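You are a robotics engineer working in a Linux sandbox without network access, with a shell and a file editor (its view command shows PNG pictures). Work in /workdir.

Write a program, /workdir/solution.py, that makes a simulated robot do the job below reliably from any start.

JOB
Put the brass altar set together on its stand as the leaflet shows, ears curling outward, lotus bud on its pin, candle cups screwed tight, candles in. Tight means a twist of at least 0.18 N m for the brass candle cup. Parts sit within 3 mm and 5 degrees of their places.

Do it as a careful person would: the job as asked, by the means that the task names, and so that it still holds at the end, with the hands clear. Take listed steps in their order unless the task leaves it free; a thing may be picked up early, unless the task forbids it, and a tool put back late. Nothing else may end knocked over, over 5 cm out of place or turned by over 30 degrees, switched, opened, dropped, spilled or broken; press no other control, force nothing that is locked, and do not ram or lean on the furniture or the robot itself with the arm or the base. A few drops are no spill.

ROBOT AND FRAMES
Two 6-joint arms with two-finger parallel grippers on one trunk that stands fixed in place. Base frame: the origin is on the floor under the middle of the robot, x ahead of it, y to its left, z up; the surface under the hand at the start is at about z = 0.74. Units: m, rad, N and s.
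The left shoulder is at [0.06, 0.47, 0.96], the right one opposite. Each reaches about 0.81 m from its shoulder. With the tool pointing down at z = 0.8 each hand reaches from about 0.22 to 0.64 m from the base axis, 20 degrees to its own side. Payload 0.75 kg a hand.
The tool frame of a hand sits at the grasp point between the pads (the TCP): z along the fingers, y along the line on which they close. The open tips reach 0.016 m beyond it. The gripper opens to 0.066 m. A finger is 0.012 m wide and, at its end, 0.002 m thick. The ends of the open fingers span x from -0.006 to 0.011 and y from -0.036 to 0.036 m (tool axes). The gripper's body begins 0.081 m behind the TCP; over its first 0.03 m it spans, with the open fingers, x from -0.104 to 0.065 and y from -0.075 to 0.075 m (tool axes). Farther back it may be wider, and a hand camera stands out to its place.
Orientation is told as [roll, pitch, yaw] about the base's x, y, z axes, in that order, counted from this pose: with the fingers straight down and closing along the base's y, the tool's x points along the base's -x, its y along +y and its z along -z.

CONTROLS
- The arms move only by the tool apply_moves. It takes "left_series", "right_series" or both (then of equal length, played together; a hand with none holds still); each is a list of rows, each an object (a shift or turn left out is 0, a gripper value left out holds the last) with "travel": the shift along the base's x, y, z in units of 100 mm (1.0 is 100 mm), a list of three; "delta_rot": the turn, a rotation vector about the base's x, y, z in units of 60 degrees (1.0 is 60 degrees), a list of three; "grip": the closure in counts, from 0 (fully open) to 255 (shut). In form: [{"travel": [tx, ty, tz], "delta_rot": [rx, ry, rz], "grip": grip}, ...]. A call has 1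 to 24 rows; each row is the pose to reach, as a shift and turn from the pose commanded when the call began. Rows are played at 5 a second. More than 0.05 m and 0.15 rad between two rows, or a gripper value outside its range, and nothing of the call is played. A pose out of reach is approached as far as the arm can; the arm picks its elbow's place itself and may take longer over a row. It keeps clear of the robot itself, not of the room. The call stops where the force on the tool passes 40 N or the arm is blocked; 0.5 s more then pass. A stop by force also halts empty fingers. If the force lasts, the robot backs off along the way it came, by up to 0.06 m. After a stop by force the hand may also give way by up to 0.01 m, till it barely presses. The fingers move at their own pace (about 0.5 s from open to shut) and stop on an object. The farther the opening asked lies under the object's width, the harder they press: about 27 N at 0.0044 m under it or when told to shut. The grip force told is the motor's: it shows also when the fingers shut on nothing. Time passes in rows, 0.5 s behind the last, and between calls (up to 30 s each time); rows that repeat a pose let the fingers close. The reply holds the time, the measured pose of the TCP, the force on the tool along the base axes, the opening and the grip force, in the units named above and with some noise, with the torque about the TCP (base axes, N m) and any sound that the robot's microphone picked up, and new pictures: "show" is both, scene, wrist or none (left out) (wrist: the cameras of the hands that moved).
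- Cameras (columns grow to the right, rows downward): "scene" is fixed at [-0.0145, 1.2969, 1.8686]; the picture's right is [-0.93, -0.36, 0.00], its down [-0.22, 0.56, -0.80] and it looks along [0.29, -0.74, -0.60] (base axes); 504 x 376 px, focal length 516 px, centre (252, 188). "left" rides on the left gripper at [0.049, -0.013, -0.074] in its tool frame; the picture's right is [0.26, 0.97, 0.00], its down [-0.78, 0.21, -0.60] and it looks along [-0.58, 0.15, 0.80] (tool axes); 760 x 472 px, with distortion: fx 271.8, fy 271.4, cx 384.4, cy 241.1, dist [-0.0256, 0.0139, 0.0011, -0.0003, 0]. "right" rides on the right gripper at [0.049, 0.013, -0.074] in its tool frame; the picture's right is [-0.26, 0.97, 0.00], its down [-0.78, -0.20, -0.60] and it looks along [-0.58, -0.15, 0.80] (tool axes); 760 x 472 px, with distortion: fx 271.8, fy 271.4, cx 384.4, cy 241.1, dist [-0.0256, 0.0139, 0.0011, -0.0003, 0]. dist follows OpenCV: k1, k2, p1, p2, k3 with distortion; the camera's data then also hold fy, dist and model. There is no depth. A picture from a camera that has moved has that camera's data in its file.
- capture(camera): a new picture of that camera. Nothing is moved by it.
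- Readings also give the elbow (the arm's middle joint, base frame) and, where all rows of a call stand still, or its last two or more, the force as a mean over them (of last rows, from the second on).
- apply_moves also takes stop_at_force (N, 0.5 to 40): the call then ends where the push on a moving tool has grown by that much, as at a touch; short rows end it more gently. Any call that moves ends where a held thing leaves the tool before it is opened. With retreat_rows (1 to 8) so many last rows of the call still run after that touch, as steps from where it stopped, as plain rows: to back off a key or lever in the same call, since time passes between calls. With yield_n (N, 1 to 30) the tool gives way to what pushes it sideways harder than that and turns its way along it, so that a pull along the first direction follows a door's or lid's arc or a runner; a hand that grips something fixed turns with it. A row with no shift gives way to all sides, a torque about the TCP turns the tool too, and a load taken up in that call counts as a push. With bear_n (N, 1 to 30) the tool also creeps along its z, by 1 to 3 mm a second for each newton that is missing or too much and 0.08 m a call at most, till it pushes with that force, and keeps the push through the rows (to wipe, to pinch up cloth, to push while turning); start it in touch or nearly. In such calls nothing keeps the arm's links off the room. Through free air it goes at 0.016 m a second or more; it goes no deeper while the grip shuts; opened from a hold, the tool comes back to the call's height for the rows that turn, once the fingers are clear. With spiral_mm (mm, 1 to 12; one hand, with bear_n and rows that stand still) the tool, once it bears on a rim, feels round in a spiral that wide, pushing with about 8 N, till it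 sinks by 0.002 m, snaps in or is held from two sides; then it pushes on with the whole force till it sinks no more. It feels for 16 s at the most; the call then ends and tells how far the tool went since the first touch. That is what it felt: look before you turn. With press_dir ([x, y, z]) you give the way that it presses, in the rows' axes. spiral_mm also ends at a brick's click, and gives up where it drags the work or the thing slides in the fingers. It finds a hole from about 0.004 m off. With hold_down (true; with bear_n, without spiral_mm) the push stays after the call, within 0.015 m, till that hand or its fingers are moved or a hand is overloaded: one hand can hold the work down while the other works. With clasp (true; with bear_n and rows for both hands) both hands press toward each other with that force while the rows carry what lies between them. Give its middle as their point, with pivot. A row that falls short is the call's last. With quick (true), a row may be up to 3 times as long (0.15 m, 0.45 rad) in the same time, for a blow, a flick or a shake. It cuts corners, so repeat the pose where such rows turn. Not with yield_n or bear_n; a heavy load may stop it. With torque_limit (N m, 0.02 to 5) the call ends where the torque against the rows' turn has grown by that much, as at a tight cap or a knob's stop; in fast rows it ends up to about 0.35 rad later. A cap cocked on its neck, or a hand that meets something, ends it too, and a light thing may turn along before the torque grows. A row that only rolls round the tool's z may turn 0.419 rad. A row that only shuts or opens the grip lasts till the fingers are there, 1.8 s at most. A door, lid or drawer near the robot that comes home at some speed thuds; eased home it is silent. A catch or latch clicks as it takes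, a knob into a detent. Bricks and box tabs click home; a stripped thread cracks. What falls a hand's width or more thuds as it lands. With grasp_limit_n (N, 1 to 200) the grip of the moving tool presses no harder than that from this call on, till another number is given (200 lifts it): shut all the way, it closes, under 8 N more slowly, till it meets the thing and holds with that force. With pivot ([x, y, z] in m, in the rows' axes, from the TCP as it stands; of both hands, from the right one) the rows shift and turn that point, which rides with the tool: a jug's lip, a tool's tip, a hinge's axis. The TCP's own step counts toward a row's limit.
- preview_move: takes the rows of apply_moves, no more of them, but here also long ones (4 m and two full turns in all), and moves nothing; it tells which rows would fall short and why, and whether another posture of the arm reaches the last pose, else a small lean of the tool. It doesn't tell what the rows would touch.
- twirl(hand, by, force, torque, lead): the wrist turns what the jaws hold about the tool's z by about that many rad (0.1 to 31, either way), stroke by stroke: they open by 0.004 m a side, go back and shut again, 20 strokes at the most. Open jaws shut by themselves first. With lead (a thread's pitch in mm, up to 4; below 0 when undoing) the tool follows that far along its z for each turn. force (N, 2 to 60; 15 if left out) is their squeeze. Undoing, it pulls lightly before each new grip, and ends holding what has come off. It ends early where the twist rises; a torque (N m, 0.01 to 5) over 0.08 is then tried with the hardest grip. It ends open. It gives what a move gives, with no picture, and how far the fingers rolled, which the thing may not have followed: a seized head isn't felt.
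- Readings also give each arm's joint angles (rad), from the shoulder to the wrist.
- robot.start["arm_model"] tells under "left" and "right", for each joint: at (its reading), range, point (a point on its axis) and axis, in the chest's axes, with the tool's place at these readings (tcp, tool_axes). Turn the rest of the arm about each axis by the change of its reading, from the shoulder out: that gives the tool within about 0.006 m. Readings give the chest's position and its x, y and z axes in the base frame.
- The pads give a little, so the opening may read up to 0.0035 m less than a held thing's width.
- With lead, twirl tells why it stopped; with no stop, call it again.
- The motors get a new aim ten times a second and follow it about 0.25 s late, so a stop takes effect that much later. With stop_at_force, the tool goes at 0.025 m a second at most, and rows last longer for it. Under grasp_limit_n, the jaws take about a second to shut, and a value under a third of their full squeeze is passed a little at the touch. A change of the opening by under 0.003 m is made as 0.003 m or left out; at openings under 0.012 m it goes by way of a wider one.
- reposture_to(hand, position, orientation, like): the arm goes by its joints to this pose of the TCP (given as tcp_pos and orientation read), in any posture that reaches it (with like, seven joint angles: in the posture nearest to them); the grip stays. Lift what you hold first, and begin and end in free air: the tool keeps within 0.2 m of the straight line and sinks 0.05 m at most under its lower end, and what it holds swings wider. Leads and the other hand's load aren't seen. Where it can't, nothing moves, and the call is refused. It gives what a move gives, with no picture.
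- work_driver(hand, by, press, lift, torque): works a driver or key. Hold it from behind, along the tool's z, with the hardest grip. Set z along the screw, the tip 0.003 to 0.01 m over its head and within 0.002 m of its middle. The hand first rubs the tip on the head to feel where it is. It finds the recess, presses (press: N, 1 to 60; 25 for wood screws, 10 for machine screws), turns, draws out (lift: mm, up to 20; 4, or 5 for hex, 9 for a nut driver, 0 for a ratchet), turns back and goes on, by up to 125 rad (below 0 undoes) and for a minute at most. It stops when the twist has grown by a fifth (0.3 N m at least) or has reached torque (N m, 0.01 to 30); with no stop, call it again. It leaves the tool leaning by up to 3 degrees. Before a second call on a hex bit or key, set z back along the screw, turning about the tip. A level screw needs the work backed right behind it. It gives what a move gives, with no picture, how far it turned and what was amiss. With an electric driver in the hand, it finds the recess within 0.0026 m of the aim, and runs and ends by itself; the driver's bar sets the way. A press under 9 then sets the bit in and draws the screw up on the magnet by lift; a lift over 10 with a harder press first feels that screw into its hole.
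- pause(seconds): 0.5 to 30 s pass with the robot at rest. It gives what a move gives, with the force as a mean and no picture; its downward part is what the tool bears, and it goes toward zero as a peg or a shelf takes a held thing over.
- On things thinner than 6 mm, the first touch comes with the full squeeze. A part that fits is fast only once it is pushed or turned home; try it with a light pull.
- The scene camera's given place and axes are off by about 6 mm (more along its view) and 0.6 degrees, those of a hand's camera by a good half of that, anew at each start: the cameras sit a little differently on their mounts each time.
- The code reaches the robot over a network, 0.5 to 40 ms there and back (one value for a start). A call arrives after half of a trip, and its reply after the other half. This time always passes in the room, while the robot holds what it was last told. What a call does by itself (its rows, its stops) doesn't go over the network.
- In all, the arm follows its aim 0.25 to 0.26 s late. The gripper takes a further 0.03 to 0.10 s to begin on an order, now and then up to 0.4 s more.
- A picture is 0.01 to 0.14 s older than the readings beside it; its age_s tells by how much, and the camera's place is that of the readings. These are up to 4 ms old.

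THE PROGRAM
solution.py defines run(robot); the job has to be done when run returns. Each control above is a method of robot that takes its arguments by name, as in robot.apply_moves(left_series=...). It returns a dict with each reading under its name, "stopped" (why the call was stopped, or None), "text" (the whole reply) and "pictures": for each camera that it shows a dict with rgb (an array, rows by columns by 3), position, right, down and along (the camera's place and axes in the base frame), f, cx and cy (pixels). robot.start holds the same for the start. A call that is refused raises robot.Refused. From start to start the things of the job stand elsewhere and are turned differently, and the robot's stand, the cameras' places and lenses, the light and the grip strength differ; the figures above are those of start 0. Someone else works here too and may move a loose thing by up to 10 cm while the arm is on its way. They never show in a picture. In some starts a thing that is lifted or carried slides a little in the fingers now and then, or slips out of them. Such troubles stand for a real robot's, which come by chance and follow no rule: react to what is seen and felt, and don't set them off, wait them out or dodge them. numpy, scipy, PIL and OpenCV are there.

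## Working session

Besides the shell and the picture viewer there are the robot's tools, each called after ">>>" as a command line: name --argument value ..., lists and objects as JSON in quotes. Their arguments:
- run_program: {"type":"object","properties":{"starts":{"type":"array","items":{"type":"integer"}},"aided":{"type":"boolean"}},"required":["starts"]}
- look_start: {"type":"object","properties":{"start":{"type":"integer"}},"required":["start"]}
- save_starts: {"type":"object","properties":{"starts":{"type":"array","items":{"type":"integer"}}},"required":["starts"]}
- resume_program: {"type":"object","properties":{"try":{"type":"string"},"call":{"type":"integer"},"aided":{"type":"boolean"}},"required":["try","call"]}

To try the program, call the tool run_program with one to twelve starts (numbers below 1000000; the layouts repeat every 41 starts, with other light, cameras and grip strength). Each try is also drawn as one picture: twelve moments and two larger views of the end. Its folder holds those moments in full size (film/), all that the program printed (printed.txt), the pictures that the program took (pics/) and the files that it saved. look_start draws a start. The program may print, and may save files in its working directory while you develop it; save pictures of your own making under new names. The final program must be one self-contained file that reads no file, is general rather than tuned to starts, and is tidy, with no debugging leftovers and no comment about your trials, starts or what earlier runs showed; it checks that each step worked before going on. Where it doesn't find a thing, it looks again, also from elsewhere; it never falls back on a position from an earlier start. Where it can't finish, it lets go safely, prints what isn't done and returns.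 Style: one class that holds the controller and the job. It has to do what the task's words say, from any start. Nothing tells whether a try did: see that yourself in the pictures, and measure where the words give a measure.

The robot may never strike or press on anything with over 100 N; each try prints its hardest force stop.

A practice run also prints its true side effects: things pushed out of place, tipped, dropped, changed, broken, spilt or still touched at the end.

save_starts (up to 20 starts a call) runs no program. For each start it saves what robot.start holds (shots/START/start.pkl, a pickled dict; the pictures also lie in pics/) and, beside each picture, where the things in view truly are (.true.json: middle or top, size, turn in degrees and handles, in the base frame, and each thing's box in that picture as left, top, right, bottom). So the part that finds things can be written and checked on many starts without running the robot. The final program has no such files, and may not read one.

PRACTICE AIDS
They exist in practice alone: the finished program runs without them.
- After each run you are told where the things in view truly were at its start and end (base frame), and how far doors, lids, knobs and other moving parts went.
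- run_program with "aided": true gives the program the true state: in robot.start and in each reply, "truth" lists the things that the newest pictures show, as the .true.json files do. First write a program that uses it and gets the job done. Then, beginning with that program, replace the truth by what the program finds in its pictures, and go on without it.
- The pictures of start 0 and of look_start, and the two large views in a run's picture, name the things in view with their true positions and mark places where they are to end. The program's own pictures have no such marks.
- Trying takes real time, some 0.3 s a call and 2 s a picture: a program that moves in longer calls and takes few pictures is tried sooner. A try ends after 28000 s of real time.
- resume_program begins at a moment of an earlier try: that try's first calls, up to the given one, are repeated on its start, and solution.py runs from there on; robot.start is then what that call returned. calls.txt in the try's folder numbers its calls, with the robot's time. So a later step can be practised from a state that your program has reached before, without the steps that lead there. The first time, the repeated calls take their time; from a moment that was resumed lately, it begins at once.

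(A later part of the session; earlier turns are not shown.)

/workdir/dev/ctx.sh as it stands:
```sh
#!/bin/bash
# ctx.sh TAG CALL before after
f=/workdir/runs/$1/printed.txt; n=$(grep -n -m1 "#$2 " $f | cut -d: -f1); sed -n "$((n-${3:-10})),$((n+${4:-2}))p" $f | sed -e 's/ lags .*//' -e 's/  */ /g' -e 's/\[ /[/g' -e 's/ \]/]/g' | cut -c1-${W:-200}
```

>>> run_program --starts '[125,131,91,104,86,92,118,83]' --aided true

```text
start 125: the program did not end by itself; ended at 116 s after 89 calls; force stops 0; side effects: none; picture: runs/038_start125/film.png
truly, at the start (base frame, m): brass bell piece middle [0.235, 0.299, 0.755], turned 42.0 degrees; brass vase piece middle [0.544, -0.308, 0.763], turned 171.0 degrees; brass drip pan middle [0.546, 0.276, 0.747], turned -118.0 degrees; brass neck piece middle [0.361, 0.344, 0.752], turned -56.0 degrees; red altar candle middle [0.251, -0.248, 0.775], turned -95.0 degrees; brass censer ear middle [0.478, -0.248, 0.748], turned 104.0 degrees; brass bell piece middle [0.62, -0.383, 0.755], turned -94.0 degrees; brass vase piece middle [0.447, 0.368, 0.763], turned -84.0 degrees; brass drip pan middle [0.386, -0.435, 0.747], turned 130.0 degrees; brass neck piece middle [0.526, -0.188, 0.752], turned -178.0 degrees; red altar candle middle [0.247, -0.292, 0.775], turned -95.0 degrees; brass censer ear middle [0.236, -0.411, 0.774], turned -95.0 degrees; brass censer pot middle [0.274, 0.175, 0.777], turned 135.0 degrees; brass censer lid middle [0.311, 0.021, 0.765], turned 103.0 degrees; brass lotus bud middle [0.324, -0.175, 0.758], turned -79.0 degrees; brass candle cup middle [0.316, 0.414, 0.757], turned 41.0 degrees
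truly, at the end (base frame, m): brass bell piece middle [0.235, 0.299, 0.755], turned 42.0 degrees; brass vase piece middle [0.544, -0.308, 0.763], turned 171.0 degrees; brass drip pan middle [0.546, 0.276, 0.747], turned -118.0 degrees; brass neck piece middle [0.361, 0.344, 0.752], turned -56.0 degrees; red altar candle middle [0.251, -0.248, 0.775], turned -95.0 degrees; brass censer ear middle [0.478, -0.248, 0.748], turned 104.0 degrees; brass bell piece middle [0.431, -0.125, 0.791], turned -42.0 degrees; brass vase piece middle [0.447, 0.368, 0.763], turned -84.0 degrees; brass drip pan middle [0.386, -0.435, 0.747], turned 130.0 degrees; brass neck piece middle [0.526, -0.188, 0.752], turned -178.0 degrees; red altar candle middle [0.247, -0.292, 0.775], turned -95.0 degrees; brass censer ear middle [0.236, -0.411, 0.774], turned -95.0 degrees; brass censer pot middle [0.274, 0.175, 0.777], turned 135.0 degrees; brass censer lid middle [0.311, 0.021, 0.765], turned 103.0 degrees; brass lotus bud middle [0.324, -0.175, 0.758], turned -79.0 degrees; brass candle cup middle [0.316, 0.414, 0.757], turned 41.0 degrees
0.5] lags -0.14/0.04 -0.13/0.12
    glide #67 z 141.2 err [-0.5  0.7 -0.3  0.1  0.1  0. ] F [ 0.9  0.7 -0.6] lags -0.14/0.04 -0.13/0.12
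    glide #68 z 133.2 err [-0.5  1.  -0.5  0.1  0.1  0.3] F [ 1.1 -0.1 -0.6] lags -0.14/0.04 -0.13/0.12
    glide #69 z 125.2 err [-0.4  0.5  0.2  0.1  0.1  0.1] F [ 0.4  0.7 -1.6] lags -0.14/0.04 -0.13/0.12
    glide #70 z 117.2 err [-0.5  0.2 -0.1  0.1  0.4 -0.2] F [0.9 1.1 0.1] lags -0.14/0.04 -0.13/0.12
    glide #71 z 109.2 err [-0.4  0.5 -0.9  0.   0.   0. ] F [-2.1 -1.1 -0.6] lags -0.14/0.04 -0.13/0.12
    glide #72 z 101.2 err [-0.1  0.7 -0.9 -0.   0.3 -0. ] F [-2.7 -1.6 -0.1] lags -0.14/0.04 -0.13/0.12
    glide #73 z 93.2 err [-0.5  1.3 -0.2  0.4  0.   0.3] F [ 0.2  1.1 -1. ] lags -0.14/0.04 -0.13/0.12
    glide #74 z 85.2 err [ 0.4  0.7  1.7  0.2 -0.2 -0.1] F [-1.7 -1.2 -0.1] lags -0.14/0.04 -0.13/0.12
    glide #75 z 77.2 err [-0.3  1.3  1.8  0.5 -0.1  0.2] F [-2.5 -2.1  0.1] lags -0.14/0.04 -0.13/0.12
    glide #76 z 69.2 err [-0.1  1.4  1.3  0.5 -0.   0.2] F [-1.8 -1.1 -0.2] lags -0.14/0.04 -0.13/0.12
    glide #77 z 61.2 err [-0.1  1.5  1.6  0.4  0.   0.3] F [-2.6 -2.   0.4] lags -0.14/0.04 -0.13/0.12
    glide #78 z 58.2 err [ 0.2  0.5 -0.2 -0.1 -0.2  0.1] F [ 0.3  2.  -0.6] lags -0.14/0.04 -0.13/0.12
    glide #79 z 55.2 err [-0.5  0.4  1.3  0.1 -0.   0.2] F [-3.3 -1.9  0.7] lags -0.14/0.04 -0.13/0.12
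    glide #80 z 52.2 err [ 0.5  0.7  2.6  0.2 -0.3 -0.2] F [-2.  -0.5  0.2] lags -0.14/0.04 -0.13/0.12
    glide #81 z 49.2 err [ 0.8  1.1  4.   0.4 -0.3 -0.1] F [-6.  -4.5  5.6] lags -0.14/0.04 -0.13/0.12
    glide #82 z 46.2 err [ 0.9  1.2  6.8  0.8 -0.5  0. ] F [-10.2  -9.6  12.7] lags -0.14/0.04 -0.13/0.12
    glide #83 z 43.2 err [ 1.2  1.4  9.5  1.2 -0.7  0. ] F [-14.5 -15.   18.8] lags -0.14/0.04 -0.13/0.12
  look #84 bell sup 0.66 n77 sur 1.2 step [-0.  -0.2  0.3 -0.4 -0.  -0. ] | stand 0.60 1.6 | at [ 424.6 -127.5   35.9] lean 1.4 true [ 431. -125.] z[36. 66.] tilt 0 yaw -42.0 
    glide #85 z 52.1 err [-0.4  0.   0.2  0.1 -0.   0.1] F [-3.2 -2.4  1.7] lags 0.00/0.00 0.00/0.00
    grip #86 open 61.2 force 0.0
    glide #87 z 65.8 err [-0.7  0.6  1.3  0.2 -0.   0.2] F [ 2.3  1.6 -4. ] lags 0.06/-0.03 -0.05/-0.03
    glide #88 z 81.9 err [ 1.4 -1.2 -0.3  0.2 -0.1  0. ] F [ 2.7  1.7 -4. ] lags -0.03/0.01 0.01/-0.01
  look #89 bell sup 0.37 n109 sur 0.9 step [-0.2 -0.   0.1 -2.2  1.3  0.8] | stand 0.61 1.3 | at [ 423.3 -129.2   36. ] lean 2.5 true [ 431. -125.] z[36. 66.] tilt 0 yaw -42.0 
CK #89 t=116

start 131: the program ran to its end; ended at 1881 s after 1403 calls; force stops 0; side effects: none; picture: runs/038_start131/film.png
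truly, at the start (base frame, m): brass bell piece middle [0.692, 0.314, 0.755], turned 93.0 degrees; brass vase piece middle [0.695, -0.089, 0.763], turned -61.0 degrees; brass drip pan middle [0.511, 0.397, 0.747], turned 90.0 degrees; brass neck piece middle [0.597, 0.311, 0.752], turned -87.0 degrees; red altar candle middle [0.415, -0.168, 0.775], turned -90.0 degrees; brass censer ear middle [0.359, -0.103, 0.748], turned 46.0 degrees; brass bell piece middle [0.347, -0.343, 0.755], turned 29.0 degrees; brass vase piece middle [0.479, 0.327, 0.763], turned 23.0 degrees; brass drip pan middle [0.494, -0.352, 0.747], turned -24.0 degrees; brass neck piece middle [0.47, -0.154, 0.752], turned 17.0 degrees; red altar candle middle [0.415, -0.212, 0.775], turned -90.0 degrees; brass censer ear middle [0.415, -0.331, 0.774], turned -90.0 degrees; brass censer pot middle [0.415, 0.153, 0.777], turned 110.0 degrees; brass censer lid middle [0.448, -0.051, 0.765], turned 62.0 degrees; brass lotus bud middle [0.659, -0.206, 0.758], turned -72.0 degrees; brass candle cup middle [0.671, 0.432, 0.757], turned 164.0 degrees
truly, at the end (base frame, m): brass bell piece middle [0.581, 0.195, 0.791], turned 125.0 degrees; brass vase piece middle [0.581, -0.075, 0.828], turned -110.0 degrees; brass drip pan middle [0.581, 0.195, 0.858], turned 41.0 degrees; brass neck piece middle [0.581, 0.195, 0.878], turned -94.0 degrees; red altar candle middle [0.58, 0.195, 0.937], turned -49.0 degrees; brass censer ear middle [0.581, 0.122, 0.846], turned 90.0 degrees; brass bell piece middle [0.581, -0.074, 0.791], turned -29.0 degrees; brass vase piece middle [0.581, 0.195, 0.828], turned -21.0 degrees; brass drip pan middle [0.581, -0.075, 0.858], turned -97.0 degrees; brass neck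 piece middle [0.581, -0.075, 0.878], turned -82.0 degrees; red altar candle middle [0.581, -0.075, 0.937], turned -135.0 degrees; brass censer ear middle [0.581, -0.002, 0.846], turned -90.0 degrees; brass censer pot middle [0.581, 0.06, 0.807], turned 90.0 degrees; brass censer lid middle [0.581, 0.059, 0.862], turned 90.0 degrees; brass lotus bud middle [0.581, 0.059, 0.895], turned -79.0 degrees; brass candle cup middle [0.581, -0.075, 0.907], turned 66.0 degrees
.8  1.  -0.6 -0.2  0.1  0.1] F [ 4.7 -3.5 -2.2] lags -0.03/0.01 0.01/0.00
    glide #1397 z 250.7 err [ 0.1 -0.2  0.1  0.2  0.1 -0.2] F [ 4.1 -2.1 -1.4] lags -0.04/0.02 0.06/0.02
  look #1398 candle sup 0.74 n71 sur 0.6 step [-0.4  0.6 -0.5 -0.1 -0.7  0. ] | stand 0.00 0.0 | at [584.6 195.3 165.3] lean 1.5 true [580. 195.] z[166. 229.] tilt 0 yaw -49.0 
CK #1398 t=1878 
    swing #1399 left q [-18   0  98  20  54 -28] miss [ 0.1  0.  -0.2 -0.5 -0.   0.4]
    swing #1400 left q [  0 -15 100   0  75   0] miss [ 0.1 -0.   0.  -0.1 -0.1  0.1]
The altar set stands complete.








































































































































































































































































































































































































































































































































































































































































































































































































































































































































































































































































































































































































































































































































































































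































































































































































































































































































































































































































































#500 the cup has slipped; #1130 the lid is not where it was
VERDICT 16 seen, worst 1.5 mm 3 deg, twists ['0.30', '0.28'] OK

start 91: the program ran to its end; ended at 1344 s after 1102 calls; force stops 0; side effects: none; picture: runs/038_start91/film.png
truly, at the start (base frame, m): brass bell piece middle [0.506, 0.26, 0.755], turned 4.0 degrees; brass vase piece middle [0.249, -0.157, 0.763], turned -76.0 degrees; brass drip pan middle [0.522, 0.342, 0.747], turned -120.0 degrees; brass neck piece middle [0.597, 0.203, 0.752], turned 149.0 degrees; red altar candle middle [0.364, -0.232, 0.775], turned -96.0 degrees; brass censer ear middle [0.566, -0.221, 0.748], turned -161.0 degrees; brass bell piece middle [0.311, -0.483, 0.755], turned 166.0 degrees; brass vase piece middle [0.42, 0.269, 0.763], turned -46.0 degrees; brass drip pan middle [0.615, -0.364, 0.747], turned 30.0 degrees; brass neck piece middle [0.592, -0.076, 0.752], turned 60.0 degrees; red altar candle middle [0.359, -0.275, 0.775], turned -96.0 degrees; brass censer ear middle [0.347, -0.394, 0.774], turned -96.0 degrees; brass censer pot middle [0.3, 0.25, 0.777], turned -156.0 degrees; brass censer lid middle [0.315, -0.049, 0.765], turned 48.0 degrees; brass lotus bud middle [0.544, -0.291, 0.758], turned -5.0 degrees; brass candle cup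 middle [0.642, 0.376, 0.757], turned 159.0 degrees
truly, at the end (base frame, m): brass vase piece middle [0.481, -0.125, 0.828], turned -149.0 degrees; brass drip pan middle [0.481, 0.145, 0.858], turned -143.0 degrees; brass neck piece middle [0.481, 0.145, 0.878], turned 158.0 degrees; red altar candle middle [0.48, -0.125, 0.937], turned -112.0 degrees; brass censer ear middle [0.481, 0.071, 0.846], turned 90.0 degrees; brass bell piece middle [0.481, -0.124, 0.791], turned 127.0 degrees; brass drip pan middle [0.481, -0.125, 0.858], turned 52.0 degrees; brass neck piece middle [0.481, -0.125, 0.878], turned 36.0 degrees; red altar candle middle [0.48, 0.145, 0.937], turned -118.0 degrees; brass censer ear middle [0.481, -0.052, 0.846], turned -90.0 degrees; brass censer pot middle [0.481, 0.01, 0.807], turned 90.0 degrees; brass censer lid middle [0.48, 0.009, 0.862], turned 90.0 degrees; brass lotus bud middle [0.479, 0.009, 0.895], turned -9.0 degrees; brass candle cup middle [0.48, 0.145, 0.907], turned 121.0 degrees; brass candle cup middle [0.48, -0.125, 0.907], turned 38.0 degrees; pine holder middle [0.358, -0.315, 0.75], turned -97.0 degrees
4.4 -7.8 -0.3] lags 0.00/0.00 0.00/0.00
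    grip #1094 open 28.3 force 0.1
    glide #1095 z 230.1 err [ 2.3  0.1  0.2  0.2 -0.1 -0.2] F [ 4.6  8.4 -0.1] lags -0.13/0.06 0.26/0.12
    glide #1096 z 246.6 err [-1.2  0.2 -0.9  0.1 -0.2  0.1] F [ 3.8  8.1 -0.3] lags -0.10/0.05 0.10/0.07
  look #1097 candle sup 0.75 n73 sur 0.7 step [-0.3 -0.3 -1.2  0.1 -0.2 -0.1] | stand 0.00 0.0 | at [484.7 146.7 165.8] lean 1.9 true [480. 145.] z[166. 229.] tilt 0 yaw -118.0 
CK #1097 t=1341 
    swing #1098 right q [28 12 82 -5 47  8] miss [ 0.   0.2 -0.3 -0.  -0.1  0.2]
    swing #1099 right q [  0 -15 100   0  75   0] miss [-0.1  0.1  0.  -0.3 -0.2  0.1]
The altar set stands complete.

































































































































































































































































































































































































































































































































































































































































































































































































































































































































































































































































































































































































































































































































































































































































































































































































































































































































































































































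







































VERDICT no truth 16

start 104: the program ran to its end; ended at 1386 s after 1052 calls; force stops 1, the hardest at 46 N; side effects: altar ear1 is still touched; altar candle0 is still touched; altar candle1 is still touched; picture: runs/038_start104/film.png
truly, at the start (base frame, m): brass bell piece middle [0.577, 0.215, 0.755], turned 90.0 degrees; brass vase piece middle [0.694, -0.085, 0.763], turned -30.0 degrees; brass drip pan middle [0.666, 0.292, 0.747], turned -38.0 degrees; brass neck piece middle [0.382, 0.261, 0.752], turned 77.0 degrees; red altar candle middle [0.4, -0.247, 0.775], turned -93.0 degrees; brass censer ear middle [0.334, -0.177, 0.748], turned 152.0 degrees; brass bell piece middle [0.7, -0.346, 0.755], turned -151.0 degrees; brass vase piece middle [0.459, 0.295, 0.763], turned 142.0 degrees; brass drip pan middle [0.478, -0.449, 0.747], turned -110.0 degrees; brass neck piece middle [0.683, -0.18, 0.752], turned -22.0 degrees; red altar candle middle [0.397, -0.291, 0.775], turned -93.0 degrees; brass censer ear middle [0.391, -0.41, 0.774], turned -93.0 degrees; brass censer pot middle [0.429, 0.099, 0.777], turned -77.0 degrees; brass censer lid middle [0.463, -0.093, 0.765], turned -93.0 degrees; brass lotus bud middle [0.347, 0.075, 0.758], turned -147.0 degrees; brass candle cup middle [0.396, 0.203, 0.757], turned -110.0 degrees
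truly, at the end (base frame, m): brass bell piece middle [0.581, 0.095, 0.791], turned 88.0 degrees; brass vase piece middle [0.581, -0.175, 0.828], turned -86.0 degrees; brass drip pan middle [0.58, 0.094, 0.858], turned -41.0 degrees; brass neck piece middle [0.58, 0.095, 0.878], turned 48.0 degrees; red altar candle middle [0.386, -0.263, 0.776], turned -80.0 degrees; brass censer ear middle [0.334, -0.177, 0.748], turned 152.0 degrees; brass bell piece middle [0.58, -0.175, 0.791], turned -129.0 degrees; brass vase piece middle [0.581, 0.094, 0.828], turned 82.0 degrees; brass drip pan middle [0.58, -0.176, 0.858], turned -148.0 degrees; brass neck piece middle [0.58, -0.175, 0.878], turned -89.0 degrees; brass censer ear middle [0.433, -0.077, 0.851], turned -35.0 degrees; brass censer pot middle [0.581, -0.039, 0.807], turned -90.0 degrees; brass censer lid middle [0.464, -0.093, 0.765], turned -93.0 degrees; brass candle cup middle [0.58, 0.095, 0.907], turned -156.0 degrees; brass candle cup middle [0.58, -0.175, 0.907], turned 120.0 degrees; rosewood altar stand middle [0.58, -0.04, 0.82], turned -90.0 degrees













































































































































































































































































































































































































































































































































































































































































































































































































































































































































































































































































































































































































































































































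






























































































































































































































































































































































































































































































#347 the pan is not where it was; #402 the right arm has met something; #931 the right arm has met something; #932 the right arm has met something; #1035 the ear sits badly in the fingers; #1039 the right arm has met something; #1040 the right arm has met something; #1041 the right arm has met something; #1042 the right arm has met something; #1043 the right arm has met something; #1044 the right arm has met something; #1045 the right arm has met something; #1046 the right arm has met something; #1047 the right arm has met something; #1048 the right arm has met something; #1049 the right arm h
VERDICT 17 seen, worst 1.4 mm 0 deg, twists ['0.30', '0.25'] BAD(6) candle off 267.3 tilt 7 yaw 0; ear off 275.6 tilt 90 yaw 62; candle off 283.0 tilt 4 yaw 0

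start 86: the program ran to its end; ended at 1415 s after 1161 calls; force stops 0; side effects: none; picture: runs/038_start86/film.png
truly, at the start (base frame, m): brass bell piece middle [0.584, 0.396, 0.755], turned 36.0 degrees; brass vase piece middle [0.683, -0.231, 0.763], turned 120.0 degrees; brass drip pan middle [0.69, 0.439, 0.747], turned 176.0 degrees; brass neck piece middle [0.512, 0.348, 0.752], turned 43.0 degrees; red altar candle middle [0.394, -0.122, 0.775], turned -70.0 degrees; brass censer ear middle [0.38, -0.023, 0.748], turned -112.0 degrees; brass bell piece middle [0.447, -0.39, 0.755], turned -70.0 degrees; brass vase piece middle [0.651, 0.332, 0.763], turned 96.0 degrees; brass drip pan middle [0.664, -0.352, 0.747], turned 48.0 degrees; brass neck piece middle [0.593, -0.136, 0.752], turned -30.0 degrees; red altar candle middle [0.409, -0.163, 0.775], turned -70.0 degrees; brass censer ear middle [0.451, -0.275, 0.774], turned -70.0 degrees; brass censer pot middle [0.429, 0.328, 0.777], turned -109.0 degrees; brass censer lid middle [0.371, 0.086, 0.765], turned 71.0 degrees; brass lotus bud middle [0.455, 0.004, 0.758], turned -31.0 degrees; brass candle cup middle [0.332, 0.348, 0.757], turned 152.0 degrees
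truly, at the end (base frame, m): brass bell piece middle [0.582, 0.245, 0.791], turned 43.0 degrees; brass vase piece middle [0.581, -0.024, 0.828], turned -176.0 degrees; brass drip pan middle [0.582, 0.246, 0.858], turned 157.0 degrees; brass neck piece middle [0.582, 0.246, 0.878], turned 147.0 degrees; red altar candle middle [0.582, 0.246, 0.937], turned -29.0 degrees; brass censer ear middle [0.582, 0.173, 0.846], turned 90.0 degrees; brass bell piece middle [0.581, -0.024, 0.791], turned -26.0 degrees; brass vase piece middle [0.582, 0.246, 0.828], turned 124.0 degrees; brass drip pan middle [0.581, -0.024, 0.858], turned 114.0 degrees; brass neck piece middle [0.581, -0.024, 0.878], turned 6.0 degrees; red altar candle middle [0.58, -0.024, 0.937], turned -54.0 degrees; brass censer ear middle [0.581, 0.049, 0.846], turned -90.0 degrees; brass censer pot middle [0.581, 0.111, 0.807], turned -90.0 degrees; brass censer lid middle [0.582, 0.11, 0.862], turned 90.0 degrees; brass lotus bud middle [0.582, 0.11, 0.895], turned -5.0 degrees; brass candle cup middle [0.582, 0.246, 0.907], turned -153.0 degrees
F [0.  0.4 0.7] lags 0.00/0.00 0.00/0.00
    grip #1154 open 28.1 force 0.0
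    glide #1155 z 230.8 err [-0.4 -0.6  0.5 -0.1 -0.3 -0.2] F [ 5.9  5.1 -0.1] lags 0.08/-0.04 -0.18/-0.09
    glide #1156 z 250.9 err [ 0.6 -0.5 -0.8 -0.1 -0.1  0.2] F [ 4.5  5.1 -0.4] lags 0.06/-0.03 -0.22/-0.11
  look #1157 candle sup 0.73 n68 sur 0.4 step [-0.2 -0.3 -0.6  0.1 -0.3  0.2] | stand 0.78 0.2 | at [588.7 -27.6 164.9] lean 1.8 true [580. -24.] z[166. 229.] tilt 0 yaw -54.0 
CK #1157 t=1412 
    swing #1158 right q [  0 -15 100   0  75   0] miss [-0.1  0.1  0.2 -0.  -0.1 -0.1]
The altar set stands complete.








































































































































































































































































































































































































































































































































































































































































































































































































































































































































































































































































































































































































































































































































































































































































































































































































































































































































































































































































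#158 the vase is not where it was
VERDICT 16 seen, worst 1.2 mm 3 deg, twists ['0.26', '0.33'] OK

start 92: the program ran to its end; ended at 1620 s after 1180 calls; force stops 0; side effects: altar ear1 is still touched; altar candle1 is still touched; picture: runs/038_start92/film.png
truly, at the start (base frame, m): brass bell piece middle [0.341, 0.001, 0.755], turned 173.0 degrees; brass vase piece middle [0.556, -0.3, 0.763], turned -123.0 degrees; brass drip pan middle [0.576, 0.275, 0.747], turned -13.0 degrees; brass neck piece middle [0.574, 0.353, 0.752], turned -62.0 degrees; red altar candle middle [0.409, -0.268, 0.775], turned -90.0 degrees; brass censer ear middle [0.313, -0.269, 0.748], turned 95.0 degrees; brass bell piece middle [0.717, -0.401, 0.755], turned 63.0 degrees; brass vase piece middle [0.363, 0.214, 0.763], turned -42.0 degrees; brass drip pan middle [0.551, -0.499, 0.747], turned -177.0 degrees; brass neck piece middle [0.404, -0.11, 0.752], turned 147.0 degrees; red altar candle middle [0.409, -0.312, 0.775], turned -90.0 degrees; brass censer ear middle [0.408, -0.431, 0.774], turned -90.0 degrees; brass censer pot middle [0.464, 0.166, 0.777], turned 86.0 degrees; brass censer lid middle [0.44, -0.039, 0.765], turned 165.0 degrees; brass lotus bud middle [0.684, -0.173, 0.758], turned 76.0 degrees; brass candle cup middle [0.586, 0.428, 0.757], turned 66.0 degrees
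truly, at the end (base frame, m): brass bell piece middle [0.58, 0.095, 0.791], turned -175.0 degrees; brass vase piece middle [0.58, -0.174, 0.828], turned -118.0 degrees; brass drip pan middle [0.58, 0.095, 0.858], turned 0.0 degrees; brass neck piece middle [0.58, 0.095, 0.878], turned -116.0 degrees; brass censer ear middle [0.313, -0.269, 0.748], turned 95.0 degrees; brass bell piece middle [0.58, -0.175, 0.791], turned 133.0 degrees; brass vase piece middle [0.58, 0.095, 0.828], turned -71.0 degrees; brass drip pan middle [0.58, -0.174, 0.858], turned -113.0 degrees; brass neck piece middle [0.58, -0.175, 0.878], turned 108.0 degrees; brass censer ear middle [0.392, -0.105, 0.904], turned -37.0 degrees; brass censer pot middle [0.581, -0.039, 0.807], turned 90.0 degrees; brass censer lid middle [0.44, -0.039, 0.765], turned 165.0 degrees; brass lotus bud middle [0.349, 0.088, 0.758], turned 128.0 degrees; brass candle cup middle [0.58, 0.095, 0.907], turned -17.0 degrees; brass candle cup middle [0.58, -0.175, 0.907], turned 122.0 degrees; rosewood altar stand middle [0.58, -0.04, 0.82], turned -90.0 degrees



















































































































































































































































































































































































































































































































































































































































































































































































































































































































































































































































































































































































































































































































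











































































































































































































































































































































































































































































































#88 the bell has slipped; #222 the bell has slipped; #283 the bell is not where it was; #554 the pan has slipped; #1162 the ear sits badly in the fingers; #1166 the right arm has met something; #1168 the right arm has met something; #1169 the right arm has met something; #1170 the right arm has met something; #1171 the right arm has met something; #1172 the right arm has met something; #1173 the right arm has met something; #1174 the right arm has met something; #1175 the right arm has met something; #1176 the right arm has met something; #1177 the right arm has met something
VERDICT 16 seen, worst 1.4 mm 0 deg, twists ['0.27', '0.32'] BAD(5) ear off 330.1 tilt 90 yaw 5; candle off 253.6 tilt 10 yaw 0; ear off 196.8 tilt 97 yaw 53

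start 118: the program ran to its end; ended at 1221 s after 860 calls; force stops 0; side effects: none; picture: runs/038_start118/film.png
truly, at the start (base frame, m): brass bell piece middle [0.42, 0.356, 0.755], turned -51.0 degrees; brass vase piece middle [0.613, -0.245, 0.763], turned -159.0 degrees; brass drip pan middle [0.692, 0.24, 0.747], turned 170.0 degrees; brass neck piece middle [0.361, 0.096, 0.752], turned -135.0 degrees; red altar candle middle [0.401, -0.203, 0.775], turned -82.0 degrees; brass censer ear middle [0.496, -0.255, 0.748], turned 100.0 degrees; brass bell piece middle [0.465, -0.109, 0.755], turned -75.0 degrees; brass vase piece middle [0.446, 0.127, 0.763], turned -111.0 degrees; brass drip pan middle [0.553, -0.355, 0.747], turned 111.0 degrees; brass neck piece middle [0.491, -0.186, 0.752], turned 42.0 degrees; red altar candle middle [0.407, -0.246, 0.775], turned -82.0 degrees; brass censer ear middle [0.425, -0.364, 0.774], turned -82.0 degrees; brass censer pot middle [0.546, 0.329, 0.777], turned 142.0 degrees; brass censer lid middle [0.471, -0.008, 0.765], turned -89.0 degrees; brass lotus bud middle [0.66, -0.185, 0.758], turned 103.0 degrees; brass candle cup middle [0.663, 0.311, 0.757], turned 162.0 degrees
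truly, at the end (base frame, m): 
0.3 -0.8  0.2  0.7]
    swing #857 right q [  0 -15 100   0  75   0] miss [ 0.1  0.1 -0.  -0.   0.  -0. ]
Not done: pan not in its place, neck not in its place, cup not in its place, pot not in its place, ear not in its place, lid not in its place, bud not in its place, candle not in its place.








































































































































































































































































































































































































































































































































































































































































































































































































































































































































































































































































































































































































































































































































































































































































































































































































































































































































































































































































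#217 the vase has slipped; #472 the pan does not go in; #552 the pan has slipped; #655 no way found to bring the next pan to its place; #693 no way found to bring the next pan to its place; #732 no way found to bring the next pan to its place; #771 no way found to bring the next pan to its place; #809 no way found to bring the next pan to its place; #854 the pan is not where it was
VERDICT no truth 0

start 83: the program ran to its end; ended at 1411 s after 993 calls; force stops 0; side effects: none; picture: runs/038_start83/film.png
truly, at the start (base frame, m): brass bell piece middle [0.553, 0.244, 0.755], turned -31.0 degrees; brass vase piece middle [0.395, -0.309, 0.763], turned -50.0 degrees; brass drip pan middle [0.462, 0.276, 0.747], turned 14.0 degrees; brass neck piece middle [0.588, -0.033, 0.752], turned -19.0 degrees; red altar candle middle [0.245, -0.249, 0.775], turned -84.0 degrees; brass censer ear middle [0.283, -0.175, 0.748], turned -76.0 degrees; brass bell piece middle [0.575, -0.406, 0.755], turned 80.0 degrees; brass vase piece middle [0.4, 0.201, 0.763], turned -72.0 degrees; brass drip pan middle [0.492, -0.437, 0.747], turned 70.0 degrees; brass neck piece middle [0.35, -0.133, 0.752], turned 5.0 degrees; red altar candle middle [0.249, -0.293, 0.775], turned -84.0 degrees; brass censer ear middle [0.262, -0.412, 0.774], turned -84.0 degrees; brass censer pot middle [0.295, 0.257, 0.777], turned -76.0 degrees; brass censer lid middle [0.342, -0.045, 0.765], turned 0.0 degrees; brass lotus bud middle [0.592, -0.153, 0.758], turned 1.0 degrees; brass candle cup middle [0.316, 0.063, 0.757], turned -166.0 degrees
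truly, at the end (base frame, m): brass bell piece middle [0.481, 0.095, 0.791], turned -32.0 degrees; brass vase piece middle [0.48, -0.175, 0.828], turned -99.0 degrees; brass drip pan middle [0.481, 0.094, 0.858], turned 5.0 degrees; brass neck piece middle [0.48, -0.175, 0.878], turned -18.0 degrees; red altar candle middle [0.245, -0.249, 0.775], turned -84.0 degrees; brass censer ear middle [0.283, -0.175, 0.748], turned -76.0 degrees; brass bell piece middle [0.481, -0.175, 0.791], turned 102.0 degrees; brass drip pan middle [0.48, -0.175, 0.858], turned 61.0 degrees; red altar candle middle [0.249, -0.293, 0.775], turned -84.0 degrees; brass censer ear middle [0.262, -0.412, 0.774], turned -84.0 degrees; brass censer pot middle [0.368, 0.131, 0.771], turned 6.0 degrees; brass censer lid middle [0.342, -0.045, 0.765], turned 0.0 degrees; brass lotus bud middle [0.592, -0.153, 0.758], turned 1.0 degrees; brass candle cup middle [0.48, 0.095, 0.907], turned -135.0 degrees; brass candle cup middle [0.48, -0.175, 0.907], turned 83.0 degrees; pine holder middle [0.253, -0.331, 0.75], turned -84.0 degrees
7]
    swing #990 left q [  0 -15 100   0  75   0] miss [ 0.1 -0.   0.1 -0.3 -0.2  0.4]
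Not done: pot not in its place, ear not in its place, lid not in its place, bud not in its place, candle not in its place.








































































































































































































































































































































































































































































































































































































































































































































































































































































































































































































































































































































































































































































































































































































































































































































































































































































































































































































































































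#373 the neck is not where it was; #749 the pot has slipped; #812 no way found to bring the next pot to its place; #851 no way found to bring the next pot to its place; #889 no way found to bring the next pot to its place; #928 no way found to bring the next pot to its place; #988 no way found to bring the next pot to its place
VERDICT 17 seen, worst 1.0 mm 0 deg, twists ['0.27', '0.28'] BAD(7) candle off 295.9 tilt 0 yaw 0; ear off 232.8 tilt 90 yaw 14; candle off 306.8 tilt 0 yaw 0
```

```bash
cd /workdir; dmesg 2>/dev/null | tail -5; ls runs/038_start125; tail -3 runs/038_start125/calls.txt; cd dev; W=170 ./ctx.sh 038_start104 1035 14 10; W=170 ./ctx.sh 038_start92 1162 14 10
```

```text
calls.txt
ck
film
film.png
pics
printed.txt
solution.py
87 113.7 s apply_moves
88 114.8 s apply_moves
89 115.5 s apply_moves
 swing #1020 right q [57 30 94 -52 40 89] miss [-0.2 -0. 0.1 0.1 0. 0.2]
 swing #1021 right q [26 9 124 -78 6 100] miss [0.2 -0. -0. 0.5 0. -0.9]
 swing #1022 right q [-6 -12 154 -105 -27 112] miss [-0.2 0.1 0.1 0.1 0. 0.]
 swing #1023 right q [-6 -1 157 -74 -27 78] miss [0.2 0. 0. 0.7 0.1 -0.2]
 grip #1024 open 27.0 force 0.0
 glide #1025 z 89.7 err [-1.1 -0.9 -0.9 -0. 0.3 -0.6] F [-2.2 -0.8 2.6]
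 look #1026 ear sup 0.68 n140 sur 1.3 step [-0.7 -0.1 0.6 0.3 0.3 0.5] | stand | at [383.5 -402.8 20.1] lean 1.5 true [391. -410.] z[4. 64.] tilt 3 yaw -93.0 
 glide #1027 z 66.0 err [0.1 -1.5 0.1 0. -0. -0.3] F [-3. 0.3 1.9]
 look #1028 ear sup 0.71 n161 sur 1.7 step [-0.6 0.1 0.7 0.1 0.2 -0.1] | stand | at [383. -402.6 20.3] lean 1.6 true [391. -410.] z[4. 64.] tilt 3 yaw -93.0 
 glide #1029 z 52.6 err [-0.3 -0.7 -0.3 0. 0. 0.1] F [-1.8 -0.1 2.9]
 glide #1030 z 46.7 err [-0.5 0.1 0.3 0.1 0.1 0.] F [-2.8 0.2 2.4]
 grip #1031 open 12.9 force 22.4
 glide #1033 z 92.4 err [-1.6 -0.2 -1.7 -0. 0.3 -0.] F [-0.1 0.4 -3.2]
 look #1034 ear sup 0.68 n182 sur 3.0 step [0.6 -2.1 0.3 -11. 1.7 0.1] | stand | at [383.1 -400.4 64.9] lean 9.6 true [390. -407.] z[48. 112.] tilt 8 yaw -93.0 
 look #1035 holder sup 0.64 n271 sur 2.9 step [-0.3 -0.4 -0.1 0.2 -0.2 -0.2] | stand | at [388.8 -334.9 0.] lean 0.3 
Trouble: the ear sits badly in the fingers
 swing #1036 right q [20 41 115 -57 -67 47] miss [-0.1 0.2 -0.1 0.1 -0. -0.2]
 !! refused it found no way there; nothing moved
 swing #1038 right q [27 54 103 -52 -81 35] miss [-0. 0. -0.1 0.2 0. -0.]
 !! #1039 stopped (right hand): the arm was blocked (forearm on something outside); the commanded pose is now the measured one []
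Trouble: the right arm has met something
 !! #1040 stopped (right hand): the arm was blocked (forearm on something outside); the commanded pose is now the measured one []
Trouble: the right arm has met something
 !! #1041 stopped (right hand): the arm was blocked (forearm on something outside); the commanded pose is now the measured one []
Trouble: the right arm has met something
 swing #1147 right q [55 30 91 -48 46 90] miss [-0.1 -0.1 0.2 -0.1 0.1 -0.1]
 swing #1148 right q [21 13 118 -78 10 104] miss [0.1 -0. 0.1 -1.2 -0.2 1.1]
 swing #1149 right q [-13 -4 146 -109 -27 117] miss [0.1 -0.1 0.1 1. 0.3 -0.8]
 swing #1150 right q [-13 4 147 -88 -25 94] miss [0.1 -0. -0.2 -0.3 -0. 0.4]
 grip #1151 open 26.7 force 0.1
 glide #1152 z 90.2 err [-1.6 -0. -0.6 0.1 0.4 -0.2] F [-0.3 -0.6 -2.4]
 look #1153 ear sup 0.69 n147 sur 1.7 step [-1. -0.2 0.7 0.9 0.1 0.3] | stand | at [412.6 -420.5 20.1] lean 1.6 true [408. -431.] z[4. 64.] tilt 3 yaw -90.0 
 glide #1154 z 66.0 err [-1. -0.9 -0.5 -0.2 0.1 0.] F [-1.9 0.5 1.4]
 look #1155 ear sup 0.70 n175 sur 2.1 step [-0.6 -0.1 0.9 0. 0.1 -0.2] | stand | at [412.2 -420.5 20.4] lean 1.7 true [408. -431.] z[4. 64.] tilt 3 yaw -90.0 
 glide #1156 z 52.7 err [-0. 0.6 -1.6 -0.2 0. 0.] F [-2.5 1.1 1.8]
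 glide #1157 z 46.8 err [-0. -0.7 -0.3 -0.2 -0.1 0.] F [-1.9 0.4 1.]
 grip #1158 open 13.8 force 32.7
 glide #1160 z 92.9 err [-0.1 0.3 -1.2 0.1 -0.1 -0.2] F [1.7 1.1 -3.]
 look #1161 ear sup 0.67 n202 sur 3.0 step [0.5 -2.1 1. -10.2 2.3 0.2] | stand | at [412.1 -418.7 66.9] lean 8.8 true [409. -428.] z[50. 114.] tilt 8 yaw -90.0 
 look #1162 holder sup 0.67 n251 sur 2.1 step [0.1 -0.3 -0.1 0.2 -0.1 -0.2] | stand | at [414. -352.4 0.] lean 0.2 
Trouble: the ear sits badly in the fingers
 swing #1163 right q [18 44 113 -62 -66 57] miss [-0.1 0.3 -0.3 0.4 0. -0.3]
 !! refused it found no way there; nothing moved
 swing #1165 right q [26 55 103 -54 -80 43] miss [1.5 2.9 0.6 0.5 0.1 -0.3]
 !! #1166 stopped (right hand): the arm was blocked (forearm on something outside); the commanded pose is now the measured one []
Trouble: the right arm has met something
 !! refused it found no way there; nothing moved
 !! #1168 stopped (right hand): the arm was blocked (forearm on something outside); the commanded pose is now the measured one []
Trouble: the right arm has met something
 !! #1169 stopped (right hand): the arm was blocked (forearm on something outside); the commanded pose is now the measured one []
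```

```bash
cd /workdir; grep -n -A12 "normal, along" dev/src_033/d_grasps.py | cut -c1-160; for r in runs/03[78]*; do grep -A22 "PICK ear" $r/printed.txt | grep "PICK\|grip.*force [1-9]\|look.* ear" | awk -v r=${r#runs/} '/PICK/{printf "\n%s %s ",r,$0;n=0} /grip/{printf "| open %s",$4;n=1;next} /look/{if(n==1){match($0,/step \[[^]]*\]/); printf " %s",substr($0,RSTART,RLENGTH); n=2}}'; done | sed 's/  */ /g' | cut -c1-190
```

```text
64:        normal, along, side = euler('Y', 23 * DEG)[:, 0], euler('Y', 23 * DEG)[:, 2], np.array([0, 1, 0])
65-        for sign, angle in itertools.product((-1, 1), np.arange(-105, 106, 15) * DEG):
66-            approach = np.sin(angle) * side - np.cos(angle) * along
67-            inset = np.sign(angle) * 4.5 * abs(np.sin(2 * angle))
68-            grasps.append((pad_grasp(np.array([4.8, -inset, 18.1]), sign * normal, approach), 11, 0.3))
69-            if abs(angle) < 70 * DEG:
70-                pose = pad_grasp(np.array([4.8, 0, 18.1]), sign * side, pointing(angle, 0)[:, 2])
71-                curl_hides_peg = pose[0, 0] > 0
72-                grasps.append((pose, 16, 0.3 * angle ** 2 + 2 * curl_hides_peg))
73-    poses, widths, dislikes = map(np.array, zip(*grasps))
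74-    yaws = np.arange(0, 360, 7.5 if kind in TURNED else 360 if kind == 'ear' else 180) * DEG
75-    return Record(poses=poses, widths=widths * MM, dislikes=dislikes, turns=upright(0, 0, 0, yaws))
76-

037_start84 PICK ear right at [ 458.8 -267.4] cost 2.8 tilt 15 head -145 -> seat [426.5 54.3] | open 9.6 step [-0.2 -0.2 0.9 -0.7 1. 0.8]
037_start84 PICK ear right at [ 226.9 -398.1] cost 9.7 tilt 50 head 151 -> relay [ 232.8 -342.3] | open 9.9 step [-0.3 -0.3 0.1 -3. 0.3 0.1]
037_start84 PICK ear right at [554.6 -78.5] cost 9.6 tilt 45 head 77 -> relay [ 232.5 -338.4] | open 9.6 step [ 0.1 0.4 -0.2 0.5 -0.1 -1.7]
037_start84 PICK ear right at [555.1 -78.5] cost 9.4 tilt 45 head 77 -> relay [ 233.2 -333.5] | open 9.6 step [ 0.1 1.2 0.1 0.6 -0.1 -0.7]
037_start84 PICK ear right at [555. -77.7] cost 9.6 tilt 45 head 77 -> relay [ 232.6 -330.7] | open 9.6 step [ 0.1 0.7 -0. 0.3 -0.3 -2. ]
037_start88 PICK ear left at [ 285.6 -126.8] cost 2.1 tilt 30 head -79 -> seat [477.2 57.7] | open 9.6 step [ 0.1 0.4 0.9 0.1 -0.6 0.3]
037_start88 PICK ear right at [ 299.6 -370.2] cost 6.5 tilt 16 head 90 -> relay [ 299.6 -369.7] | open 15.3 step [ 0.2 0.1 0.2 0.2 -0.1 -0.3]
037_start88 PICK ear right at [ 300.4 -369.5] cost 2.5 tilt 49 head -159 -> seat [477.6 -38.9] | open 9.9 step [ 0.1 -0.2 -0.2 1.5 -0.5 0.7]
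037_start95 PICK ear right at [ 517.9 -336.8] cost 1.6 tilt 15 head 166 -> seat [480. 5.5] | open 9.9 step [-0.7 0.4 1.2 0.2 1.6 0.4]
037_start95 PICK ear right at [ 365. -393.7] cost 1.8 tilt 1 head 104 -> seat [478.6 -91.5] | open 15.3 step [ 0.5 -0.1 0.2 0.3 -0.2 -0.9]
038_start104 PICK ear right at [ 384. -402.7] cost 4.5 tilt 38 head 31 -> seat [578.4 -96.4] | open 12.9 step [ 0.6 -2.1 0.3 -11. 1.7 0.1]
038_start131 PICK ear right at [ 417.6 -317.8] cost 4.0 tilt 50 head 23 -> seat [582.6 11.4] | open 10.1 step [ 0.4 0. -0.2 -2.9 2.2 0.6]
038_start131 PICK ear right at [ 341.9 -101.3] cost 5.5 tilt 15 head -22 -> relay [350. -0.] | open 9.8 step [-0.5 0.3 0.9 -0.5 -0.6 1.1]
038_start131 PICK ear left at [351.6 2.9] cost 1.4 tilt 15 head -138 -> seat [583.4 109.1] | open 9.5 step [ 0.2 -0.5 -0.1 -0.7 1. 0.6]
038_start86 PICK ear left at [403.5 -19.7] cost 1.6 tilt 15 head -1 -> seat [590.1 152.5] | open 9.7 step [ 0.2 0.5 1.7 -0. -1.3 1. ]
038_start86 PICK ear right at [ 447.9 -266.1] cost 5.0 tilt 50 head 42 -> seat [586.8 56.3] | open 10.5 step [ 0. 0.1 -0. -2.1 -0.6 1. ]
038_start91 PICK ear right at [ 348.9 -382.5] cost 3.3 tilt 15 head 83 -> seat [481.9 -40.9] | open 15.4 step [ 0.6 0. 0.4 0.1 -0.4 -0. ]
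038_start91 PICK ear right at [ 583.5 -232.9] cost 5.6 tilt 0 head 53 -> relay [270. 60.] | open 9.1 step [-0.3 0.5 -0.1 0.2 0.1 -0.7]
038_start91 PICK ear left at [271.7 62. ] cost 1.2 tilt 15 head 109 -> seat [482.6 56. ] | open 9.2 step [-0.1 -0.4 0.9 0.9 0.7 -0.7]
038_start92 PICK ear right at [ 413.4 -420.3] cost 3.4 tilt 37 head 35 -> seat [585.9 -90. ] | open 13.8 step [ 0.5 -2.1 1. -10.2 2.3 0.2]
```

```bash
cd /workdir/dev; cat st.py; cat why.py; W=170 ./ctx.sh 038_start104 402 12 6;  W=170 ./ctx.sh 038_start104 931 12 8
```

```text
"""st.py TAG...: all stopped calls"""
from lib import *
np.set_printoptions(precision=0)
for tag in sys.argv[1:]:
    L=pickle.load(open(run_dir(tag)+'/log.pkl','rb')); A={s:make_arm(s,L[0][2]) for s in('left','right')}
    for i,(name,kw,o) in enumerate(L):
        if o.get('stopped'):
            s='left' if 'left hand' in o['stopped'] else 'right'; a=A[s]; p=L[i-1][2]
            print(tag,'#%d'%o['n'],name[:5],o['stopped'][20:70],'dt %.1f'%(o['t']-p['t']),[l for l in o['text'].split('\n') if 'heard' in l])
            print('    q',np.degrees(read_arm(a,p)[0]),'->',np.degrees(np.array(kw['like'])[a.index]*a.sense) if 'like' in kw else '','at',np.degrees(read_arm(a,o)[0]),'tcp',(np.array(p[s+'_tcp_pos'])-TABLE*UP)*1e3,(np.array(o[s+'_tcp_pos'])-TABLE*UP)*1e3,'F',np.array(o[s+'_contact_force']),'op %.0f'%(o[s+'_opening']*1e3))
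from dry import *
def why(job,arm,thing,pose,rise):
    g=job.grasps[thing.kind]; tools=pose@g.turns[:,None]@g.poses
    aways=[-tools[...,:3,2]]+[pose[:3,2]]*(thing.kind!='ear'); paths=np.concatenate([handling_path(tools,a,rise) for a in aways]); widths=np.tile(g.widths,len(paths))[:,None]
    paths=paths.reshape(-1,6,4,4); op=np.where(np.arange(6)<3,open_for(widths),widths)
    key=joints_for(arm,paths[:,3]); q=joints_for(arm,paths,key[:,None])
    bend=np.degrees(q[...,2]-arm.crank); pitch=np.degrees(abs(q[...,4])); margin=np.degrees(np.minimum(q-arm.limits[0],arm.limits[1]-q).min(-1))
    c,r=arm_spheres(arm,q,op); names=[t.kind for t in job.things if t is not thing]+['trunk','leaflet','leaflet']
    gaps=clearances(c,r,job.obstacles([thing]),.015); 
    w=Record(bend=bend.min(1),bmax=bend.max(1),pitch=pitch.min(1),margin=margin.min(1),gaps=gaps.min(-1),at=gaps.min(0).argmin(-1),names=names,low=(c[...,2]-r).min((1,2))-TABLE,tools=paths[:,2],q=q,ng=len(g.poses),jump=np.degrees(abs(np.diff(q[...,3::2],axis=-2)).max((1,2))))
    w.good=np.where(w.bend<1,-99,np.minimum.reduce([(w.bend-16)/3,(150-w.bmax)/3,(w.pitch-12)/3,w.margin/3,(55-w.jump)/5,w.gaps.min(0)*1e3-.5,w.low*1e3])); return w
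def line(w,i):
    T=w.tools[i]; return 'g%d t%.0f h%.0f bend %.0f-%.0f pitch %.0f marg %.0f jump %.0f gap %.1f %s@%d low %.1f'%(i%w.ng,np.degrees(np.arccos(-T[2,2])),np.degrees(np.arctan2(T[1,2],T[0,2])),w.bend[i],w.bmax[i],w.pitch[i],w.margin[i],w.jump[i],w.gaps[:,i].min()*1e3,w.names[w.gaps[:,i].argmin()],w.at[i],w.low[i]*1e3)
def report(w,n=3):
    print('      ok grasps',sorted(set((np.nonzero(w.good>0)[0]%w.ng).tolist())))
    if w.good.max()<=0 and w.good.max()>-99:
        for i in np.argsort(-w.good)[:n]: print('       ',line(w,i))
def explain(n,kind):
    job=load(n); dry(job,kind)
    while True:
        try: m=job.next_move(kind)
        except RuntimeError: break
        mount(job,m.thing,m.seat); print('  did',describe(m))
        if not job.seats(kind): return
    for t in job.things:
        if t.kind==kind and not t.done:
            P=place_of(t); print(n,kind,P[:3,3],'x',P[:3,0],'z',P[:3,2])
            for a in job.arms: print('   take',a.side); report(why(job,a,t,P,LIFT))
            for s in job.seats(kind):
                for a in job.arms: print('   leave',a.side,place_of(s)[:2,3]); report(why(job,a,t,place_of(s),s.depth+HOVER))
if __name__=='__main__':
    for n in sys.argv[2:]: explain(int(n),sys.argv[1])
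 glide #390 z 73.6 err [0.5 0.3 0.7 0.2 -0.4 0.4] F [0.5 -0.7 0.5]
 look #391 pan sup 0.61 n346 sur 1.6 step [-0.1 -1.1 0.9 0.1 -0.3 -0.2] | stand | at [392.1 -511.2 0.] lean 0.0 true [401. -505.] z[0. 15.] tilt 0 yaw -109.0 
 glide #392 z 45.5 err [-0.7 -0.8 -0.5 0.1 -0.2 -0.3] F [1.3 -0.8 1.7]
 look #393 pan sup 0.62 n417 sur 1.0 step [0.1 0.2 0.2 0.2 -0.3 -0.1] | stand | at [392.1 -511.2 0.] lean 0.0 true [401. -505.] z[0. 15.] tilt 0 yaw -109.0 
 glide #394 z 29.5 err [1.4 -0.6 1.2 -0.1 -0.1 -0.1] F [-2.2 0.8 1.9]
 glide #395 z 22.6 err [-0.2 -0. 0.2 0. -0. 0.3] F [1.8 -0.3 1.8]
 grip #396 open 57.3 force 23.1
 glide #397 z 38.0 err [-1.6 -0.4 -0.3 -0.1 0.6 -0.1] F [0.6 -0.5 -4.3]
 glide #398 z 53.5 err [0. -0.4 -0.4 -0.2 -0.1 0.1] F [1.7 -1. -4.4]
 look #399 pan sup 0.63 n446 sur 0.5 step [-0.3 -0.2 0.3 0. 0. -0.4] | stand | at [391.7 -511.7 30.8] lean 0.2 true [401. -506.] z[30. 46.] tilt 0 yaw -109.0 
 swing #400 right q [-8 33 97 27 43 -92] miss [-0. 0.1 -0.3 0.1 -0.1 -0.]
 swing #401 right q [4 49 67 17 52 -62] miss [-0.2 -0.1 0. -0. -0.1 0.2]
 !! #402 stopped (right hand): the force on the tool passed its limit at 46 N (the readings are from after the stop); the commanded pose is now the measured one []
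Trouble: the right arm has met something
 swing #403 right q [5 41 78 10 51 -40] miss [0.9 -0.1 0.1 -0. 0.2 -0.2]
 swing #404 right q [39 26 92 5 44 -17] miss [-0.3 -0. 0.2 -0.4 -0.2 0.]
 swing #405 right q [49 50 65 7 40 -21] miss [-0.3 0.1 0. 0.5 0.2 -0.7]
 glide #406 z 50.3 err [-2.1 0.7 -1.4 0.3 0. 0.2] F [0. 0.2 0.4]
 glide #407 z 42.3 err [-0.5 0.6 0.2 0.1 -0. -0.] F [-4. -4.8 0.5]
 swing #919 right q [67 46 69 -43 45 74] miss [-0.3 0.1 -0.1 0. 0. -0.2]
 grip #920 open 36.6 force 0.0
 glide #921 z 111.9 err [0.6 -1.4 -0.4 -0. 0.1 -0.3] F [3.5 7.2 -1.8]
 look #922 pot sup 0.58 n651 sur 1.2 step [0.2 0.4 -0.3 0.1 -0.2 0.2] | stand 0.70 1.4 | at [428.7 92.9 -0.1] lean 0.2 true [429. 99.] z[0. 74.] tilt 0 yaw -77.0 
 glide #923 z 88.7 err [0. -1.1 -0.2 -0.2 -0.1 0.4] F [-3.6 -5.5 1.]
 look #924 pot sup 0.52 n717 sur 1.0 step [0. 0.2 0. 0.2 -0.1 0.2] | stand 0.68 1.1 | at [428.7 93.2 -0.1] lean 0.2 true [429. 99.] z[0. 74.] tilt 0 yaw -77.0 
 glide #925 z 75.5 err [0.2 -0.2 0.3 -0.2 -0.1 0.1] F [-2.9 -5.5 1.7]
 glide #926 z 69.8 err [-0.7 1.1 0. 0. 0.2 -0.] F [-2.1 -6.3 2.4]
 grip #927 open 20.7 force 22.8
 glide #928 z 85.2 err [-0.6 -1.4 -5.3 -2.9 1.3 0.3] F [-4.4 -8.8 -3.9]
 glide #929 z 100.7 err [0.1 -1.5 -4.5 -5.3 2.3 0.6] F [-4.5 -8. -4.5]
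 look #930 pot sup 0.48 n599 sur 0.5 step [0.3 -0.3 0. 0. -0.4 -0.1] | stand 0.69 1.2 | at [425.1 86.9 22.5] lean 5.5 true [427. 96.] z[16. 102.] tilt 6 yaw -77.0 
 !! #931 stopped (right hand): the arm was blocked; the commanded pose is now the measured one []
Trouble: the right arm has met something
 !! #932 stopped (right hand): the arm was blocked; the commanded pose is now the measured one []
Trouble: the right arm has met something
 swing #933 right q [66 41 77 -43 54 71] miss [-0.6 -2.4 0.4 0.1 -0.3 -0.1]
 swing #934 right q [61 32 96 -52 28 78] miss [0.1 -4. 0.6 -0.8 -0. -0.9]
 glide #935 z 66.8 err [1.1 -3.1 3.3 -1. -0.5 1.2] F [0. -0.4 0.]
 glide #936 z 63.8 err [3.7 -1.4 5.4 -0.3 -0.8 0.7] F [-2.6 -3.4 0.5]
 glide #937 z 60.8 err [4.5 -0.7 7.8 -0.2 -0.5 0.7] F [-2.6 -5.2 3.4]
```

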